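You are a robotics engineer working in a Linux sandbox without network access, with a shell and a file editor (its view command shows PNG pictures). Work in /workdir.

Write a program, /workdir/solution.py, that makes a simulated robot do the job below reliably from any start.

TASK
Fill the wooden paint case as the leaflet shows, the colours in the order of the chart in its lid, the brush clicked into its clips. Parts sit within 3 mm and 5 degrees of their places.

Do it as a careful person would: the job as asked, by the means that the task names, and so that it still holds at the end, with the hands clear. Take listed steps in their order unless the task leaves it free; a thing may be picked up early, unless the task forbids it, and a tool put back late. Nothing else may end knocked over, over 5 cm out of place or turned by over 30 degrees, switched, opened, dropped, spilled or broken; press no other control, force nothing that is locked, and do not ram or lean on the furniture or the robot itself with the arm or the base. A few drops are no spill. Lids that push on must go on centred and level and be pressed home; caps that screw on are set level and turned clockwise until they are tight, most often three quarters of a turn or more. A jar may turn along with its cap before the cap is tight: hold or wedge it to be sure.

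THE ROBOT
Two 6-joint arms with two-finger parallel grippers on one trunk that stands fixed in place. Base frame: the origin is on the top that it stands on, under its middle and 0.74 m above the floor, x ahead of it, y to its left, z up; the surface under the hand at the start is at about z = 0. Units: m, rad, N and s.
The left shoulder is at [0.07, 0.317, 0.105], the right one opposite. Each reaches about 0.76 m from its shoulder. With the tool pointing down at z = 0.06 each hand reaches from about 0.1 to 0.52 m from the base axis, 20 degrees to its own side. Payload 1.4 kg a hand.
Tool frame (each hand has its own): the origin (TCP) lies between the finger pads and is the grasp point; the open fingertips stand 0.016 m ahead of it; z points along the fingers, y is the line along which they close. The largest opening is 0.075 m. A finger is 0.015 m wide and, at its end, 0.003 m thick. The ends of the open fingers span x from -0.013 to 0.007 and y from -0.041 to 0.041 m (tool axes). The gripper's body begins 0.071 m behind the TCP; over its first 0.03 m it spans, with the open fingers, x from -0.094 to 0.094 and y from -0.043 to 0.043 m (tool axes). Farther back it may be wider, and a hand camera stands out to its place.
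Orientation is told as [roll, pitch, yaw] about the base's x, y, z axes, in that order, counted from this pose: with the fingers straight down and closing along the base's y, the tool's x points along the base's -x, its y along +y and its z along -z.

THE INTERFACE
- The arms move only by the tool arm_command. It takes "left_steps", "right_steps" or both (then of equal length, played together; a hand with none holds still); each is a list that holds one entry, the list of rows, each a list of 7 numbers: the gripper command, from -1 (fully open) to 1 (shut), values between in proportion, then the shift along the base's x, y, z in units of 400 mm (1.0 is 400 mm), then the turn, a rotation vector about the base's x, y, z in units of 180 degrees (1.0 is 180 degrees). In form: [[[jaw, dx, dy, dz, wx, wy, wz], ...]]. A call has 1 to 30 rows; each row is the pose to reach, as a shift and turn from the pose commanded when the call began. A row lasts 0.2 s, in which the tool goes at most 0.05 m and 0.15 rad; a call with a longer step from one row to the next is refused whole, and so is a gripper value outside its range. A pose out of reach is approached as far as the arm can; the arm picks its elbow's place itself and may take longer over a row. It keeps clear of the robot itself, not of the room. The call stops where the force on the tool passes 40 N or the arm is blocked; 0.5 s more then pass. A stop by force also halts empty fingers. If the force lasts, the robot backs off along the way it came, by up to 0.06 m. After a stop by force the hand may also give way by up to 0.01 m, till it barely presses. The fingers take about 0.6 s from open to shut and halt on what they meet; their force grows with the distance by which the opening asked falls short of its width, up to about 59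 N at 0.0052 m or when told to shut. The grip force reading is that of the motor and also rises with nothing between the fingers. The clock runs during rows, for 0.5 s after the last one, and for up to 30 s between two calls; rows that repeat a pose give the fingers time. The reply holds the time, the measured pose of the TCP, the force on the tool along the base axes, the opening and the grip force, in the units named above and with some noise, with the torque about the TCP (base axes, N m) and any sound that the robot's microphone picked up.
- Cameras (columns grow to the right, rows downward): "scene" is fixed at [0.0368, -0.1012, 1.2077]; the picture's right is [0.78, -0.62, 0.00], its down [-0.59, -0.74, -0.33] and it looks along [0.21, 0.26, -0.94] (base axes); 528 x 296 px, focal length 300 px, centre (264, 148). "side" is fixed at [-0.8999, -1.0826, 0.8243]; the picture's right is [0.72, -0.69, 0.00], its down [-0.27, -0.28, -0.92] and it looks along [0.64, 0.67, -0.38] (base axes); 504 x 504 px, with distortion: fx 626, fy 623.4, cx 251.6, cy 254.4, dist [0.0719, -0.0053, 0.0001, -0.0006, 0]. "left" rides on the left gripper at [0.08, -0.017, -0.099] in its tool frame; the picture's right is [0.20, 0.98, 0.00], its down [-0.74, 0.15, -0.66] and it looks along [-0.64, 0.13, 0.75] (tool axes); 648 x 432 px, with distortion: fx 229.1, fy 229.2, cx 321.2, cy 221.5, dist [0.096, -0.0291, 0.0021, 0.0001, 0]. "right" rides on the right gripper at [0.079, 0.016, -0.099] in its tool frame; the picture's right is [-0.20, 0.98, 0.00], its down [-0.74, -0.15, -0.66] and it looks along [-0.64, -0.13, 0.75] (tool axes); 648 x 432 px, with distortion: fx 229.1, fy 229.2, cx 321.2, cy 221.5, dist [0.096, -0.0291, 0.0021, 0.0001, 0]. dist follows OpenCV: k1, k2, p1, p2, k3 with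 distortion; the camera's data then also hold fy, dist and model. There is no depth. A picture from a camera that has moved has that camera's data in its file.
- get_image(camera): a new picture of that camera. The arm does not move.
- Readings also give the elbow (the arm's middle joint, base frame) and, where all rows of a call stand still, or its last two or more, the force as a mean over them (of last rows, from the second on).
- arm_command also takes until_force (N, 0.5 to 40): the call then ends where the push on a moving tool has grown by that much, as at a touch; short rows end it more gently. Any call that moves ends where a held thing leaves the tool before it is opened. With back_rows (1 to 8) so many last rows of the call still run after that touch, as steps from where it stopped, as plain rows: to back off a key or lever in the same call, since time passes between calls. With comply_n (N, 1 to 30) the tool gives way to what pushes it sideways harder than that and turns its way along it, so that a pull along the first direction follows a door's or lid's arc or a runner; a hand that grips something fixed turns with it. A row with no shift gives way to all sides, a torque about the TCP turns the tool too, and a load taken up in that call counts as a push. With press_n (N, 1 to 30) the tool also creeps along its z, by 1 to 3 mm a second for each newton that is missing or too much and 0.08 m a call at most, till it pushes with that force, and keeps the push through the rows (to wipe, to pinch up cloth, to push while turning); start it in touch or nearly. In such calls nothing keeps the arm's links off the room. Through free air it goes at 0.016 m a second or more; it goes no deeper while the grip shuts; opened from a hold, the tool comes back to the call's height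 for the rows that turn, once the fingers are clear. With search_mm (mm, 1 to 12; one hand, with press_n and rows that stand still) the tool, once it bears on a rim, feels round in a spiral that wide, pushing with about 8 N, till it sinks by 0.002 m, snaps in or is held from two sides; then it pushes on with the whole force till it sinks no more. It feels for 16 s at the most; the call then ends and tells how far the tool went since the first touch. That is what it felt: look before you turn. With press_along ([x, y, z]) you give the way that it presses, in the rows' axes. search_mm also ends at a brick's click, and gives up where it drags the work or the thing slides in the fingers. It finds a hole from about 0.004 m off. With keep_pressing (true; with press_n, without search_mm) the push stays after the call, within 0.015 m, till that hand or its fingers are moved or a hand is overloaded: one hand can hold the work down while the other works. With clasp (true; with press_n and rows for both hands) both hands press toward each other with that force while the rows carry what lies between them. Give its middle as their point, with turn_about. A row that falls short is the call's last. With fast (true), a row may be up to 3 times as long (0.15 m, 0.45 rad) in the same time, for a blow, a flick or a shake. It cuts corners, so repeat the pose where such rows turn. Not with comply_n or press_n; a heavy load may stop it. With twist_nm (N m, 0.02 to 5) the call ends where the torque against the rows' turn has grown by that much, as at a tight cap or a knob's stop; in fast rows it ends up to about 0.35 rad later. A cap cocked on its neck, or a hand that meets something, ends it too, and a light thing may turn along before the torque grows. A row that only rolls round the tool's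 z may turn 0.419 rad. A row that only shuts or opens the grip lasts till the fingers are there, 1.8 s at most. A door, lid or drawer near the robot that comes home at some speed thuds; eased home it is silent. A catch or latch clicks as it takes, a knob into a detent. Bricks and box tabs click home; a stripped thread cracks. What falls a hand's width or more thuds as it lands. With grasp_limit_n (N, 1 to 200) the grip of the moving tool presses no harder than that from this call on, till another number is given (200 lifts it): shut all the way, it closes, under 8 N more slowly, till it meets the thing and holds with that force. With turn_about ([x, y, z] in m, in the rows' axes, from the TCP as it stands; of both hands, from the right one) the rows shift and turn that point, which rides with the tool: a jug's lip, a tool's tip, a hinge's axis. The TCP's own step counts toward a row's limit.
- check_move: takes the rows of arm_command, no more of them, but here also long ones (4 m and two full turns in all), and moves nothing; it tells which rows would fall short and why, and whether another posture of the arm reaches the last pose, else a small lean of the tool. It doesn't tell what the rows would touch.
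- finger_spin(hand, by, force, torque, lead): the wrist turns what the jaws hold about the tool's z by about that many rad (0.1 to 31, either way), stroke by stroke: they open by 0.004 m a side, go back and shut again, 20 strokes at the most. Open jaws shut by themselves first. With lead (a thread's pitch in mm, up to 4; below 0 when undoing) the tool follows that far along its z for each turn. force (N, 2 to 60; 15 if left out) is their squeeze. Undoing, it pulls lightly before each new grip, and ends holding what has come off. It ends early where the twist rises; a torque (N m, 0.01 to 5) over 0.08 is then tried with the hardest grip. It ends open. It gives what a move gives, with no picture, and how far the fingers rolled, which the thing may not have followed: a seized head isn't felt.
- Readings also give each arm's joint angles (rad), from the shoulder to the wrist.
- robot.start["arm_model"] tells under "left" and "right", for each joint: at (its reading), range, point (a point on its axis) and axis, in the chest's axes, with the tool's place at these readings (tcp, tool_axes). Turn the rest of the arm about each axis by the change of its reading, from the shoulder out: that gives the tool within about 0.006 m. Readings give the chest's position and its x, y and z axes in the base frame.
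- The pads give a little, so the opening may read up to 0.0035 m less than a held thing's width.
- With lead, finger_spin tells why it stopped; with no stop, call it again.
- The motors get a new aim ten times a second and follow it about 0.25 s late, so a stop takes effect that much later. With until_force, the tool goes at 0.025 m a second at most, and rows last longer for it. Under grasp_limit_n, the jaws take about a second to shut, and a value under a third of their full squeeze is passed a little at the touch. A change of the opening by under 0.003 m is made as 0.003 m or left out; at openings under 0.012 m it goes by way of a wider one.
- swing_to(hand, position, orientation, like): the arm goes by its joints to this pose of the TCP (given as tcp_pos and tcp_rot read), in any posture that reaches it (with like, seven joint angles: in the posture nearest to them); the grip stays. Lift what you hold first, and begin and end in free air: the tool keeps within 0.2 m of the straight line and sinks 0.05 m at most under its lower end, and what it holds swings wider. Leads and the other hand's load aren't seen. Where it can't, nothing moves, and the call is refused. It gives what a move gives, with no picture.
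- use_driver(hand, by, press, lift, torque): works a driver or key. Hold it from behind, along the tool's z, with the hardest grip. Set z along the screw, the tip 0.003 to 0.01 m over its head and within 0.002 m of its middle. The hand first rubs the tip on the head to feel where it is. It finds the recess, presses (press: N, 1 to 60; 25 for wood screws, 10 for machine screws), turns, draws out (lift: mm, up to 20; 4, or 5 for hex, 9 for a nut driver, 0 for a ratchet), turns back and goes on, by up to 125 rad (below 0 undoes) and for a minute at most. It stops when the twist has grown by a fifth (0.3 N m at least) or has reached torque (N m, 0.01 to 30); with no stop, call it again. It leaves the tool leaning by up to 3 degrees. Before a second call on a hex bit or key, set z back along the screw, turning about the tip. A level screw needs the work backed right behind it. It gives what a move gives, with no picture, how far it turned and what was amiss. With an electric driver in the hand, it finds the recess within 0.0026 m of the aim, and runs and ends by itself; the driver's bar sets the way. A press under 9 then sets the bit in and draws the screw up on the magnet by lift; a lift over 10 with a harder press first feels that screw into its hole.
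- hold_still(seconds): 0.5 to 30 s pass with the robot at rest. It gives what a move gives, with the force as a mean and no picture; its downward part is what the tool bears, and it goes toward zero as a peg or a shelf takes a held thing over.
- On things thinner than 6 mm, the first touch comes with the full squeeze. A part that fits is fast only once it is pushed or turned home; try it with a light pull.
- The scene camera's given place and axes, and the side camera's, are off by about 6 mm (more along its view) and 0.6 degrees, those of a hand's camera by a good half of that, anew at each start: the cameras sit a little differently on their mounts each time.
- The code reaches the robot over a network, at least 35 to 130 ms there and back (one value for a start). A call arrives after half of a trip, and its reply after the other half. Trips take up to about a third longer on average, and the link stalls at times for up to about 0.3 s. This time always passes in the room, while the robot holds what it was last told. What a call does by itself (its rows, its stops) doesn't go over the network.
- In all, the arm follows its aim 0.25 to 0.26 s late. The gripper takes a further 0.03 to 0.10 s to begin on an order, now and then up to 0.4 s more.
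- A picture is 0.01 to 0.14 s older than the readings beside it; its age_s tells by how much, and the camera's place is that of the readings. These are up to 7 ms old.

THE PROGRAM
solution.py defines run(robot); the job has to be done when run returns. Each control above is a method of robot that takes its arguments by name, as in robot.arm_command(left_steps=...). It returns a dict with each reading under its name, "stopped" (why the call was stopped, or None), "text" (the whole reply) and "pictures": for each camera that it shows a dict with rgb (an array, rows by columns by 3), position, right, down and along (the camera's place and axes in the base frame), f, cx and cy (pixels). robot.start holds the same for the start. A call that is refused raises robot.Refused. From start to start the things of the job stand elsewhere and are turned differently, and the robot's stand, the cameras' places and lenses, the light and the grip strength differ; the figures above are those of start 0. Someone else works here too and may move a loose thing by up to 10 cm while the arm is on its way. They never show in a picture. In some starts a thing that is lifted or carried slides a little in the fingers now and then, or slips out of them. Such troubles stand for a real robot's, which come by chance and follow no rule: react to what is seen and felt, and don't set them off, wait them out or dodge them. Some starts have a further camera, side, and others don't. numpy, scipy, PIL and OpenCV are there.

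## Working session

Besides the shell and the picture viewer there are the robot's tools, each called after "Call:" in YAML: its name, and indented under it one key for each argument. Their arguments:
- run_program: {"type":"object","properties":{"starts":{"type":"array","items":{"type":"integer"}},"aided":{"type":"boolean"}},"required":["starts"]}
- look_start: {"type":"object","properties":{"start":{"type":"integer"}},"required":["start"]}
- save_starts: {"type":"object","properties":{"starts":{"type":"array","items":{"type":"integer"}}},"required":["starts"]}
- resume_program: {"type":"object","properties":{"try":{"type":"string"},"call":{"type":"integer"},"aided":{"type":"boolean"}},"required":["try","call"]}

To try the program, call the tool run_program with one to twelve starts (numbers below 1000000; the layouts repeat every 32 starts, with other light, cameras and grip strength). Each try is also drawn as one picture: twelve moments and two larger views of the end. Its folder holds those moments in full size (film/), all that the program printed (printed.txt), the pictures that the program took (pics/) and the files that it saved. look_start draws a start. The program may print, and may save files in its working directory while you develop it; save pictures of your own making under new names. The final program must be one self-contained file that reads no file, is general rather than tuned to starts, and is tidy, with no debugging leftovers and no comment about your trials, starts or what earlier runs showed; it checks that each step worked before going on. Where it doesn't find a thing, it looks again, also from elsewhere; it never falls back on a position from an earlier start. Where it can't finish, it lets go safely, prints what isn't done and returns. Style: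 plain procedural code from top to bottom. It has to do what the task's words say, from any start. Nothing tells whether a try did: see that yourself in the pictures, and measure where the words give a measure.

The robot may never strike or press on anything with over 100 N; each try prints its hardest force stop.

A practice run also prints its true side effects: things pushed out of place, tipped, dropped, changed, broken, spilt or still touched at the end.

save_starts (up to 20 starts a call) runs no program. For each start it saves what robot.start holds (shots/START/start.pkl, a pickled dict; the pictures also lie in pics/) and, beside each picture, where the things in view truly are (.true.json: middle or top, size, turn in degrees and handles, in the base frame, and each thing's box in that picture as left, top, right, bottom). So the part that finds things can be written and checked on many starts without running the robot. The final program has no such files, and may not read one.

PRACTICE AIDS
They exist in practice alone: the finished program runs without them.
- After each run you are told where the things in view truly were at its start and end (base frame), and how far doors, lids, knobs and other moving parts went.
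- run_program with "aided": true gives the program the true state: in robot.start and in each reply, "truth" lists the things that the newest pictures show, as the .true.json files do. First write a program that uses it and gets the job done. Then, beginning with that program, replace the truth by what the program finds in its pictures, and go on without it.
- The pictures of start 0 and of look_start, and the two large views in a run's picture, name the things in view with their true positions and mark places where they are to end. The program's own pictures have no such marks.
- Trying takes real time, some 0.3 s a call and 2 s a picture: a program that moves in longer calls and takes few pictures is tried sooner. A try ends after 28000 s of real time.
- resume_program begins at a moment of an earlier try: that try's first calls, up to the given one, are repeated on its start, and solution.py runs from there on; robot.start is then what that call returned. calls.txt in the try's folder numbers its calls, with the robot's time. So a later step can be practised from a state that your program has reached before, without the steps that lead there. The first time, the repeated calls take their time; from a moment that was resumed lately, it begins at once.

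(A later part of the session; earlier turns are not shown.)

```bash
cd /workdir; ls; ls src; wc -l src/*.py solution.py
```

```text
a2.py
base.py
cal1.py
cal2.py
coldata.pkl
d19.py
dbg.py
e1.py
e2.py
e3.py
ed.py
f1.py
f2.py
fake.py
kin.py
lib.py
m2.py
m3.py
m4.py
meas.py
mk.sh
mont.py
mv.py
p0.py
p1.py
p2.py
p3.py
p4.py
p5.py
pics
q0.py
q1.py
runs
shots
solution.py
src
start0
t1.py
t2.py
t3.py
t4.py
t5.py
v
vis0.py
a_geom.py
b_shapes.py
c_grips.py
d_move.py
e_view.py
f_fit.py
g_find.py
h_survey.py
i_plan.py
j_handle.py
z_run.py
   148 src/a_geom.py
   110 src/b_shapes.py
    48 src/c_grips.py
   157 src/d_move.py
   102 src/e_view.py
   278 src/f_fit.py
   134 src/g_find.py
   226 src/h_survey.py
   134 src/i_plan.py
   156 src/j_handle.py
    16 src/z_run.py
  1595 solution.py
  3104 total
```

```bash
cd /workdir; cat src/a_geom.py src/b_shapes.py src/c_grips.py
```

```text
"""Fill the paint case: insert, pans in the chart's order, dippers, eraser, brush.

The arms read their own pose only roughly, so the program first looks over the table
with both hand cameras and calibrates the arms on what it sees. Each part is then
picked up, lined up over its place by sight, lowered, let go and checked.
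Lengths are in metres, except in the tables marked as millimetres.
"""
from types import SimpleNamespace as Bag

import cv2
import numpy as np
from scipy.optimize import linear_sum_assignment
from scipy.sparse.csgraph import dijkstra
from scipy.spatial.transform import Rotation

MM = 1e-3
DEG = np.pi / 180
RANDOM = np.random.default_rng(0)


# ---------------------------------------------------------------- poses (4 x 4, also in stacks)

def motion(d):
    """Pose from a shift and a rotation vector."""
    d = np.asarray(d, float)
    T = np.zeros(d.shape[:-1] + (4, 4))
    T[..., :3, :3] = Rotation.from_rotvec(d[..., 3:].reshape(-1, 3)).as_matrix().reshape(d.shape[:-1] + (3, 3))
    T[..., :3, 3] = d[..., :3]
    T[..., 3, 3] = 1
    return T


def twist(T):
    """Shift and rotation vector of a pose."""
    turn = Rotation.from_matrix(T[..., :3, :3].reshape(-1, 3, 3)).as_rotvec()
    return np.concatenate([T[..., :3, 3], turn.reshape(T.shape[:-2] + (3,))], -1)


def shift(x, y, z):
    T = np.zeros(np.broadcast(x, y, z).shape + (4, 4)) + np.eye(4)
    T[..., 0, 3], T[..., 1, 3], T[..., 2, 3] = x, y, z
    return T


def spin(axis, angle):
    T = np.zeros(np.shape(angle) + (4, 4)) + np.eye(4)
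    i, j = (axis + 1) % 3, (axis + 2) % 3
    T[..., i, i] = T[..., j, j] = np.cos(angle)
    T[..., j, i] = np.sin(angle)
    T[..., i, j] = -T[..., j, i]
    return T


def flat(x, y, yaw, z=0.):
    return shift(x, y, z) @ spin(2, yaw)


def heading(T):
    return np.arctan2(T[..., 1, 0], T[..., 0, 0])


def inv(T):
    return np.linalg.inv(T)


def apply(T, points):
    return np.asarray(points, float) @ np.swapaxes(T[..., :3, :3], -1, -2) + T[..., None, :3, 3]


def norm(v):
    return np.linalg.norm(v, axis=-1)


def grid(*axes):
    return np.stack(np.meshgrid(*axes, indexing='ij'), -1).reshape(-1, len(axes))


# ---------------------------------------------------------------- the arms

DOWN = spin(1, np.pi)
FLANGE = shift(-.044, 0, -.1663) @ DOWN
JOINTS = [(shift(0, 0, .105), 2, 1), (shift(.02, 0, 0), 1, 1), (shift(0, 0, .264) @ spin(1, -np.pi / 2), 1, 1),
          (shift(.245, 0, .06) @ spin(1, -np.pi / 2), 1, 1), (shift(0, 0, -.074), 0, -1), (np.eye(4), 2, -1)]
LOWER = np.array([-2.5, -1.45, .5, -1.5, -1.3, -2.03])
UPPER = np.array([2.5, 2., 3., 1.52, 1.3, 2.03])
MASSES = [(1, [0, 0, .132], 1.3), (2, [.1225, 0, .03], .9), (3, [0, 0, 0], .4), (5, [0, 0, -.056], .9)]
FULL_OPEN = .075


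def links(base, q):
    """Frames of the six links and of the tool."""
    frames = [base]
    for k, (offset, axis, sign) in enumerate(JOINTS):
        frames.append(frames[-1] @ offset @ spin(axis, sign * q[..., k]))
    return frames[1:] + [frames[-1] @ FLANGE]


def joints_for(base, tool):
    """Joint angles that give a tool pose; out of reach, the elbow comes out past its limit."""
    wrist = inv(base @ JOINTS[0][0]) @ tool @ inv(FLANGE)
    yaw = np.arctan2(wrist[..., 1, 3], wrist[..., 0, 3])
    M = spin(2, -yaw) @ wrist
    pitch = np.arctan2(M[..., 0, 2], M[..., 2, 2])
    x, z = M[..., 0, 3] + .074 * np.sin(pitch) - .02, M[..., 2, 3] + .074 * np.cos(pitch)
    upper, fore = .264, np.hypot(.245, .06)
    bend = np.arccos(np.clip((x * x + z * z - upper ** 2 - fore ** 2) / (2 * upper * fore), -1, 1))
    shoulder = np.arctan2(x, z) - np.arctan2(fore * np.sin(bend), upper + fore * np.cos(bend))
    elbow = bend + np.arctan2(.06, .245)
    return np.stack([yaw, shoulder, elbow, pitch + np.pi - shoulder - elbow,
                     np.arcsin(np.clip(M[..., 1, 2], -1, 1)), -np.arctan2(M[..., 1, 0], M[..., 1, 1])], -1)


def gravity(q):
    """Torque of the arm's own weight about each joint."""
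    frames = links(np.eye(4), q)
    torque = np.zeros(q.shape)
    for link, centre, mass in MASSES:
        c = apply(frames[link], [centre])[..., 0, :]
        for k in range(link + 1):
            _, axis, sign = JOINTS[k]
            torque[..., k] -= 9.81 * mass * sign * np.cross(frames[k][..., :3, axis], c - frames[k][..., :3, 3])[..., 2]
    return torque


# An arm's calibration: joint offsets, joint flex, joint play, place of the base, place of the camera.
CALIBRATION_SPREAD = np.r_[[.03] * 6, [.006] * 6, [.002] * 6, .001, .001, .003, .02, .02, 1e-4, [.004] * 3, [.005] * 3]


def joint_errors(cal, torque, way):
    """By how much the joints truly stand off their readings; way is the base joint's last direction."""
    side = np.tanh(torque / .05)
    side[..., 0] = way
    return cal[..., :6] + cal[..., 6:12] * torque + cal[..., 12:18] * side


def true_base(arm):
    return arm.base @ motion(arm.cal[18:24])


def true_tool(arm, q):
    return links(true_base(arm), q + joint_errors(arm.cal, gravity(q), arm.way))[-1]


def readings_for(arm, tool):
    """Joint readings at which the tool truly has this pose."""
    q = joints_for(true_base(arm), tool)
    return q - joint_errors(arm.cal, gravity(q - arm.cal[:6]), arm.way)


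# ---------------------------------------------------------------- shapes for keeping clear (mm)

def block(x, y, z, rounding=0, pose=np.eye(4)):
    """A box given by its three ranges, with its upright edges rounded."""
    span = np.array([x, y, z]) * MM
    return pose @ shift(*span.mean(1)), np.ptp(span, axis=1) / 2, rounding * MM


LID = shift(0, 76 * MM, 28 * MM) @ spin(0, -15 * DEG)
SHEET = spin(1, 30 * DEG)
BLOCKS = {
    'case': [block((-148, 148), (-76, -70), (0, 26)), block((-148, 148), (70, 78), (0, 28)),
             block((-148, -142), (-76, 76), (0, 26)), block((142, 148), (-76, 76), (0, 26)),
             block((78, 148), (-76, 76), (0, 20)), block((-148, 148), (-76, 76), (0, 8)),
             block((-148, 148), (20, 24), (0, 153), pose=LID),
             block((-148, 148), (0, 24), (0, 6), pose=LID), block((-148, 148), (0, 24), (146, 153), pose=LID),
             block((-148, -142), (0, 24), (0, 153), pose=LID), block((142, 148), (0, 24), (0, 153), pose=LID)],
    'insert': [block((-109.4, 109.4), (-69.4, 69.4), (0, 10)),
               block((-38, -22), (-7.5, 7.5), (10, 31)), block((22, 38), (-7.5, 7.5), (10, 31))],
    'pan': [block((-12, 12), (-18, 18), (0, 16))],
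    'dipper': [block((-20, 20), (-20, 20), (0, 34), 20)],
    'eraser': [block((-20, 20), (-7, 7), (0, 26))],
    'brush': [block((-85, 85), (-4, 4), (-4, 4))],
    'rest': [block((-38, 38), (-15, 15), (0, 6)), block((-37, -26), (-15, 15), (0, 16)),
             block((26, 37), (-15, 15), (0, 16))],
    'leaflet': [block((-3, 60), (-215, 215), (0, 340), pose=SHEET), block((50, 200), (-215, 215), (0, 90)),
                block((100, 200), (-215, 215), (0, 180))],
    'stand': [block((-55, 55), (-55, 55), (0, 60), 55), block((-35, 35), (-35, 35), (0, 900), 35),
              block((15, 105), (195, 405), (0, 12)), block((15, 105), (-405, -195), (0, 12)),
              block((15, 105), (255, 345), (0, 140), 45), block((15, 105), (-345, -255), (0, 140), 45)],
}

FINGER = np.array([[x, y, -h, .3 + .035 * (h + 16)]
                   for h in (-16, -12, -8, -4, 0, 6, 12, 20, 29, 38, 46, 52, 62)
                   for x in np.linspace(np.interp(h, [-16, 0, 20, 37, 46, 52], [-5, -17, -32, -47, -62, -96]),
                                        np.interp(h, [-16, 20, 55], [7.3, 8, 11]), 4)
                   for y in (0, np.interp(h, [-16, 12, 38, 50], [2.6, 7, 17.4, 21]))]) * MM
PALM = np.array([[x, y, -77, 10] for x in (-87, -67, -47, -26, -5) for y in (-36, -12, 12, 36)]
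                + [[-78, y, -98, 20] for y in (-12, 12)] + [[-44, 0, -h, 34] for h in (108, 130, 152, 174, 196)]) * MM
CAMERA_BALLS = np.array([[86, -17, -107, 18]] + [[x, -x / 5, x / 9 - 119, 10] for x in range(-6, 75, 13)]) * MM
LINK_BALLS = {1: np.array([[0, 0, z, 52] for z in (125, 170, 215, 264)]) * MM,
              2: np.array([[x, 0, 60, 46] for x in (40, 80, 120, 160, 200, 245)]) * MM,
              3: np.array([[0, 0, -74, 40], [62, 0, -74, 43], [55, 0, -25, 38]]) * MM}


def finger_points(width):
    finger = FINGER + np.multiply.outer(width, [[0, .5, 0, 0]])
    return np.concatenate([finger * [1, -1, 1, 1], finger], -2)


def surface_points(kind):
    points = []
    for pose, half, rounding in BLOCKS[kind]:
        p = grid(*[np.linspace(-h, h, 2 + int(h / .011)) for h in half])
        if rounding:
            p[:, :2] *= np.minimum(1, rounding / (norm(p[:, :2]) + 1e-9))[:, None]
        points.append(apply(pose, p))
    return np.vstack(points)


def placed(kind, pose):
    return [(pose @ T, half, rounding) for T, half, rounding in BLOCKS[kind]]


def distances(balls, blocks, horizon=.03):
    """Least distance of each set of balls (x, y, z, radius) from the blocks, up to a horizon."""
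    every = balls.reshape(-1, 4)
    x, y, z, radius = np.ascontiguousarray(every.T)
    least = np.full(len(every), horizon)
    for pose, half, rounding in blocks:
        extent = np.abs(pose[:3, :3]) @ half + horizon
        near = np.flatnonzero(np.abs(x - pose[0, 3]) - radius < extent[0])
        near = near[(np.abs(y[near] - pose[1, 3]) - radius[near] < extent[1])
                    & (z[near] - pose[2, 3] - radius[near] < extent[2])]
        d = np.abs((every[near, :3] - pose[:3, 3]) @ pose[:3, :3]) - half + [rounding, rounding, 0]
        side = np.hypot(np.maximum(d[:, 0], 0), np.maximum(d[:, 1], 0)) + np.minimum(d[:, :2].max(1), 0) - rounding
        gap = np.hypot(np.maximum(side, 0), np.maximum(d[:, 2], 0)) + np.minimum(np.maximum(side, d[:, 2]), 0)
        least[near] = np.minimum(least[near], gap - radius[near])
    return least.reshape(balls.shape[:-1]).min(-1)


def arm_balls(arm, q, width, load=None):
    """Balls that cover the links, the hand, and the fingers with the points of their load."""
    frames = links(true_base(arm), q + joint_errors(arm.cal, gravity(q), arm.way))

    def carried(frame, balls):
        centres = apply(frame, balls[..., :3])
        return np.concatenate([centres, np.broadcast_to(balls[..., 3:], centres.shape[:-1] + (1,))], -1)

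    hand = np.vstack([PALM, CAMERA_BALLS * [1, arm.side, 1, 1]])
    tips = carried(frames[-1], finger_points(width))
    if load is not None:
        tips = np.concatenate([tips, carried(frames[-1], np.c_[load, np.zeros(len(load))])], -2)
    return np.concatenate([carried(frames[k], b) for k, b in LINK_BALLS.items()], -2), carried(frames[-1], hand), tips


def clearance(arm, q, width, blocks, load=None, floor=0.):
    """Room that is left at each posture; negative if it collides or passes a joint limit."""
    room = np.full(q.shape[:-1], -1.)
    valid = ((q >= LOWER) & (q <= UPPER)).all(-1)
    if valid.any():
        body, hand, tips = arm_balls(arm, q[valid], np.broadcast_to(width, room.shape)[valid], load)
        balls = np.concatenate([body, hand, tips], -2)
        upper_arm, outer = body[:, :4, None], np.concatenate([hand, tips[:, ::5]], -2)[:, None]
        own = norm(upper_arm[..., :3] - outer[..., :3]) - upper_arm[..., 3] - outer[..., 3] + .012
        room[valid] = np.minimum.reduce([distances(balls, blocks), own.min((1, 2)),
                                         (balls[:, 4:, 2] - balls[:, 4:, 3]).min(-1) - floor])
    return room



# ---------------------------------------------------------------- ways to hold the parts

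TIP = np.array([[7, 0, 16], [-5, 0, 16], [-17, 0, 0]]) * MM
LEANS = np.array([0, 8, -8, 16, -16, 24, -24, 32, -32, 40, -40, 48, -48]) * DEG
GRIP = np.dtype([('pose', float, (4, 4)), ('width', float), ('cost', float)])


def grips_at(x, lowest, width, yaws, cost=0.):
    """Grips round the point x on a part's axis, leaning about the closing line (mm)."""
    grips = []
    for yaw, lean in grid(np.array(yaws) * DEG, LEANS):
        T = spin(2, yaw) @ spin(1, lean) @ DOWN
        pad = apply(T, [[0, 0, 12 * MM]])[0]
        pose = shift(x * MM - pad[0], -pad[1], lowest * MM - apply(T, TIP)[:, 2].min()) @ T
        grips.append((pose, width * MM, cost + (lean / (30 * DEG)) ** 2))
    return grips


def rough_grips(kind):
    """Grips from any side that hold a part just well enough to set it down elsewhere."""
    _, half, rounding = BLOCKS[kind][0]
    yaw, lean, roll = grid(np.arange(0, 1 if rounding else 180, 15), np.arange(-48, 61, 12), np.arange(-24, 25, 6)).T * DEG
    T = spin(2, yaw) @ spin(0, roll) @ spin(1, lean) @ DOWN
    s, c = np.abs(np.sin(yaw)) + 1e-9, np.abs(np.cos(yaw)) + 1e-9
    width = 2 * np.min([half[0] * s + half[1] * c, (half[0] + .012 * c) / s, (half[1] + .012 * s) / c], 0)
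    width = width * np.cos(roll) + .008 * np.abs(np.sin(roll))
    rise = (width + .008) / 2 * np.abs(np.sin(roll))
    height = np.maximum(.001 + rise, 2 * half[2] - .012 - rise)
    pad = apply(T, [[0, 0, .012]])[:, 0]
    grips = np.zeros(len(T), GRIP)
    grips['pose'] = shift(-pad[:, 0], -pad[:, 1], height - apply(T, TIP)[..., 2].min(1)) @ T
    grips['width'], grips['cost'] = width, (lean / .5) ** 2 + (roll / .15) ** 2 + 6 * s * c
    return grips[height + rise < 2 * half[2] - .004]


GRIPS = {kind: np.array(grips, GRIP) for kind, grips in {
    'pan': grips_at(0, 8, 36, [0]) + grips_at(0, 8.5, 24, [90], .7),
    'insert': grips_at(30, 14, 15, (0, 180), .7) + grips_at(30, 14, 16, (90, 270)),
    'dipper': grips_at(0, 20, 40, [0]),
    'eraser': grips_at(0, 16, 14, [0]) + grips_at(0, 16, 40, [90], .3),
    'brush': grips_at(0, -7, 8, (0, 180)),
}.items()}
# The turns that leave a part looking the same, and how hard it is held (N).
TURNS = {kind: spin(2, np.arange(0, 360, step) * DEG)
         for kind, step in {'pan': 180, 'insert': 180, 'dipper': 15, 'eraser': 180, 'brush': 360}.items()}
SQUEEZE = {'pan': 20, 'insert': 35, 'dipper': 15, 'eraser': 15, 'brush': 40}
```

```bash
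cd /workdir; cat src/d_move.py src/e_view.py
```

```text
# ---------------------------------------------------------------- moving

world = Bag()


class Trouble(Exception):
    """A step did not go as planned."""


def read_tool(reply, name):
    turn = Rotation.from_euler('xyz', reply[name + '_tcp_rot']).as_rotvec()
    return motion(np.r_[reply[name + '_tcp_pos'], turn]) @ DOWN


def note(reply):
    for arm in world.arms:
        q = joints_for(arm.base, read_tool(reply, arm.name))
        arm.way = np.clip(arm.way + (q[0] - arm.q[0]) / (.1 * DEG), -1, 1)
        arm.q, arm.width = q, reply[arm.name + '_grip_width']
        arm.force = np.array(reply[arm.name + '_contact_force'])
    return reply


def swing(arm, q):
    """Go a short way by the joints; this also sets the commanded posture afresh."""
    T = links(arm.base, q)[-1]
    angles = Rotation.from_matrix((T @ DOWN)[:3, :3]).as_euler('xyz')
    note(world.robot.swing_to(hand=arm.name, position=T[:3, 3].tolist(), orientation=angles.tolist()))
    arm.aim = q


def play(arm, postures, opening=None, **options):
    """Command these postures, a row each."""
    if opening is not None:
        arm.opening = float(np.clip(opening, 0, FULL_OPEN))
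    for k in range(0, len(postures), 30):
        part = np.array(postures[k:k + 30])
        start, tools = links(arm.base, arm.aim)[-1], links(arm.base, part)[-1]
        rows = np.c_[np.full(len(part), 1 - 2 * arm.opening / FULL_OPEN), (tools - start)[:, :3, 3] / .4,
                     twist(tools @ inv(start))[:, 3:] / np.pi]
        reply = note(world.robot.arm_command(**{arm.name + '_steps': [rows.tolist()]}, **options))
        arm.aim = part[-1]
        if reply['stopped']:
            arm.aim, arm.astray = arm.q, True
            raise Trouble(f"the {arm.name} arm was stopped: {reply['stopped']}")
    return reply


def eased(arm, a, b, pace=.04):
    """Postures from a to b that start and end gently, at most pace metres a row."""
    tools = links(arm.base, np.linspace(a, b, 21))[-1]
    steps = twist(inv(tools[:-1]) @ tools[1:])
    rows = int(20 * max(norm(steps[:, :3]).max() / pace, norm(steps[:, 3:]).max() / (3.3 * pace)) * np.pi / 2) + 1
    return list(a + (b - a) * (.5 - .5 * np.cos(np.linspace(0, np.pi, rows + 1)[1:, None])))


def standing(skip=(), moved={}):
    """Blocks of the robot's stand and of all things whose places are known."""
    return BLOCKS['stand'] + [b for name, thing in world.things.items() if name not in skip and thing.pose is not None
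                              for b in placed(thing.kind, moved.get(name, thing.pose))]


def obstacles(arm, skip=(), moved={}):
    """What an arm has to keep clear of while the other one is folded aside."""
    other = shift(.05, -.29 * arm.side, 0)
    walls = [block((0, 400), (-2000, 2000), (0, 2000), pose=spin(2, angle) @ shift(distance, 0, 0))
             for angle, distance in zip(WALL_ANGLES, world.table_reach)]
    return standing(skip, moved) + walls + [block((-65, 65), (-65, 65), (0, 480), 65, other),
                                            block((-130, 130), (-130, 130), (200, 520), 130, other)]


WALL_ANGLES = np.arange(-60, 31, 7.5) * DEG
WALL_NORMALS = np.array([np.cos(WALL_ANGLES), np.sin(WALL_ANGLES)])
JOINT_WEIGHTS = np.array([1, 1, .8, .5, .5, .25])


def route(arm, goal, room):
    """Postures that lead to the goal in straight legs; room(q) tells the clearance."""
    ends = np.array([np.clip(arm.aim, LOWER, UPPER), goal])
    end_room = np.minimum(room(ends), .015) - .002

    def free(q):
        away = norm((q[:, None] - ends) * JOINT_WEIGHTS)
        return room(q) >= np.minimum(.015, (end_room + .04 * away).min(1))

    def open_leg(a, b):
        return free(np.linspace(a, b, 3 + int(norm((b - a) * JOINT_WEIGHTS) / .02))[1:-1]).all()

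    if open_leg(*ends):
        return [goal]
    for count in (120, 400):
        share = np.clip(RANDOM.uniform(-1, 2, (count, 1)), 0, 1)
        spread = RANDOM.uniform(.03, .5, (count, 1))
        nodes = ends[0] + share * (ends[1] - ends[0])
        nodes += spread * (RANDOM.normal(size=(count, 6)) * [.4, .4, .4, .5, .3, .6] + [0, -.7, -.1, 0, 0, 0])
        nodes = np.clip(nodes, LOWER + .03, UPPER - .03)
        nodes = np.vstack([ends, nodes[free(nodes)]])
        cost = norm((nodes[:, None] - nodes) * JOINT_WEIGHTS) ** 1.3 + .15
        checked = set()
        for _ in range(count):
            length, before = dijkstra(cost, indices=1, return_predecessors=True)
            if np.isinf(length[0]):
                break
            path = [0]
            while path[-1] != 1:
                path.append(before[path[-1]])
            for i, j in zip(path, path[1:]):
                if (i, j) not in checked and not open_leg(nodes[i], nodes[j]):
                    cost[i, j] = cost[j, i] = np.inf
                    break
                checked.add((i, j))
            else:
                return list(nodes[path[1:]])
    return None


def room_for(arm):
    """Clearance for travel. Until the tall things are known, the hand keeps high and near its base."""
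    blocks = obstacles(arm, skip=[arm.held and arm.held.name])
    load = apply(arm.held.in_hand, surface_points(arm.held.kind)) if arm.held else None
    if world.surveyed:
        return lambda q: clearance(arm, q, arm.width, blocks, load, floor=.035)
    return lambda q: np.minimum(clearance(arm, q, arm.width, blocks, floor=.175),
                                .37 - norm((links(arm.base, q)[-1] - arm.base)[:, :2, 3]))


def park(arm):
    if not arm.parked:
        travel(arm, np.array([1.1 * arm.side, -.42, 1.72, 1.45, 0, 0]))
        arm.parked = True


def travel(arm, goal, opening=None):
    if arm.parked:
        for other in world.arms:
            park(other)
    path = route(arm, goal, room_for(arm))
    if path is None:
        raise Trouble(f'no free way for the {arm.name} arm')
    arm.parked = False
    play(arm, [q for a, b in zip([arm.aim] + path, path) for q in eased(arm, a, b)] + path[-1:], opening)


def wake_up(robot):
    """Set up the arms, raise them clear of everything on the table and fold them aside."""
    world.robot, world.arms = robot, []
    for name, side in (('left', 1), ('right', -1)):
        mount = inv(read_tool(robot.start, name)) @ camera_pose(robot.start['pictures'][name])
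        world.arms.append(Bag(name=name, side=side, base=shift(.06, .3 * side, 0), mount=mount, cal=np.zeros(30), way=0,
                              q=np.zeros(6), lag=np.zeros(6), opening=FULL_OPEN, held=None, parked=False, astray=False))
    note(robot.start)
    for arm in world.arms:
        swing(arm, np.clip(arm.q - [0, .42, 0, 0, 0, 0], LOWER + .05, UPPER - .05))
    for arm in world.arms:
        park(arm)


# ---------------------------------------------------------------- pictures

def camera_pose(picture):
    u, _, vt = np.linalg.svd(np.array([picture['right'], picture['down'], picture['along']], float).T)
    T = shift(*picture['position'])
    T[:3, :3] = u @ vt
    return T


def true_mount(arm):
    return arm.mount @ motion(arm.cal[24:])


def as_view(picture, arm=None):
    view = Bag(arm=arm, rgb=picture['rgb'].astype(np.float32), pose=camera_pose(picture), slip=np.zeros(6),
               focal=np.array([picture['f'], picture.get('fy', picture['f'])]),
               centre=np.array([picture['cx'], picture['cy']]), lens=np.array(picture.get('dist', np.zeros(5)), float))
    if arm:
        view.q = joints_for(arm.base, view.pose @ inv(arm.mount))
        view.torque, view.way, view.width = gravity(view.q), arm.way, arm.width
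        view.pose = true_tool(arm, view.q) @ true_mount(arm)
    view.mask = open_area(view)
    sort_colours(view)
    return view


def hidden(eyes, points, blocks):
    """Whether a block stands between each eye and each point."""
    covered = np.zeros((len(eyes), len(points)), bool)
    for pose, half, _ in blocks:
        a, b = apply(inv(pose), eyes)[:, None], apply(inv(pose), points)
        t = (np.array([-half, half])[:, None, None] - a) / (b - a + 1e-12)
        enter, leave = t.min(0).max(-1), t.max(0).min(-1)
        covered |= (enter < leave) & (enter < 1) & (leave > 0)
    return covered


def sight_quality(cameras, points, blocks=()):
    """How well each camera pose shows each point of the table, from 0 to 1."""
    P = apply(inv(cameras), points)
    x, y = np.abs(P[..., 0]) / np.maximum(P[..., 2], 1e-3), P[..., 1] / np.maximum(P[..., 2], 1e-3)
    inside = (P[..., 2] > .05) & (x < 1.1) & (y > -.75) & ((y < -.22) | (x > .75) & (y < .3))
    steep = (cameras[:, None, 2, 3] - points[:, 2]) / norm(P)
    quality = inside * np.clip((steep - .45) / .3, 0, 1) * np.minimum(1, (.36 / norm(P)) ** 3)
    return quality * ~hidden(cameras[:, :3, 3], points, blocks)


def tall_blocks(but=None):
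    things = [world.things[name] for name in ('case', 'leaflet') if name != but]
    return [b for thing in things if thing.pose is not None for b in placed(thing.kind, thing.pose)]


def best_outlooks(arm, points, weights):
    """Free postures from which the hand camera sees most of the points, with their scores."""
    q = RANDOM.uniform([-1.8, -.6, .6, .3, -.7, -1.95], [1.8, 1.2, 2.4, 1.48, .7, 1.95], (6000, 6))
    tools = true_tool(arm, q)
    keep = (tools[:, 2, 3] > .07) & (tools[:, 2, 3] < .3) & (tools[:, 0, 3] > .08)
    q, cameras = q[keep], tools[keep] @ true_mount(arm)
    order = np.argsort(-(sight_quality(cameras, points) @ weights))[:700]
    order = order[room_for(arm)(q[order]) > .015][:200]
    scores = sight_quality(cameras[order], points, tall_blocks()) @ weights
    scores *= 1 - .05 * norm((q[order] - arm.aim) * JOINT_WEIGHTS)
    return [(scores[k], arm, q[order[k]]) for k in np.argsort(-scores)[:3]]


UNSEEN, TABLE, PALE, WOOD, PINK, GREEN, OTHER = range(7)


def tints(rgb):
    """Warmth, greenness and brightness on a log scale."""
    L = np.log(rgb + 8)
    return np.stack([L[..., 0] - L[..., 2], L[..., 1] - (L[..., 0] + L[..., 2]) / 2, L[..., 1]], -1)


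def sort_colours(view):
    """Label the pixels by their colour, taken relative to the table: the bluest large area."""
    tint = tints(cv2.blur(view.rgb, (2, 2)) / 2 + cv2.blur(view.rgb, (2, 2), anchor=(0, 0)) / 2)
    plain = tint[(view.mask > 0) & (np.abs(tint[..., 1]) < .12) & (tint[..., 2] > 4.3)]
    earlier = [v.table for v in world.views if v.arm is view.arm]
    view.table = np.median(earlier, 0) if earlier else np.array([-.3, .02, 4.95])
    if len(plain) > 5000:
        table = np.median(plain[np.abs(plain[:, 0] - np.percentile(plain[:, 0], 12)) < .06], 0)
        if len(earlier) < 4 or abs(table[0] - view.table[0]) < .13:
            view.table = table
    warm, green, bright = np.moveaxis(tint - view.table, -1, 0)
    view.labels = np.uint8(np.select(
        [view.mask == 0, (np.abs(warm) < .12) & (np.abs(green) < .07) & (bright > -1.), green > .22 + np.maximum(warm, 0),
         (warm > .5) & (green < -.17), warm > .48, (warm > .12) & (np.abs(green) < .09) & (bright > -.25)],
        [UNSEEN, TABLE, GREEN, PINK, WOOD, PALE], OTHER))


def extend_table(view):
    """The wall stands at the table's edge, so the arms keep within the table as far as it has been seen."""
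    table = cv2.morphologyEx(np.uint8(view.labels == TABLE), cv2.MORPH_OPEN, np.ones((5, 5), np.uint8))
    _, parts, stats, _ = cv2.connectedComponentsWithStats(table)
    spots = np.argwhere(((stats[:, 4] > .25 * stats[1:, 4].max(initial=1))[parts] * table)[::2, ::2])[:, ::-1] * 2.
    if len(spots):
        points, steep = on_level(view, spots, 0)
        reach = points[steep > .45, :2] @ WALL_NORMALS
        world.table_reach = np.maximum(world.table_reach, reach.max(0, initial=0))
```

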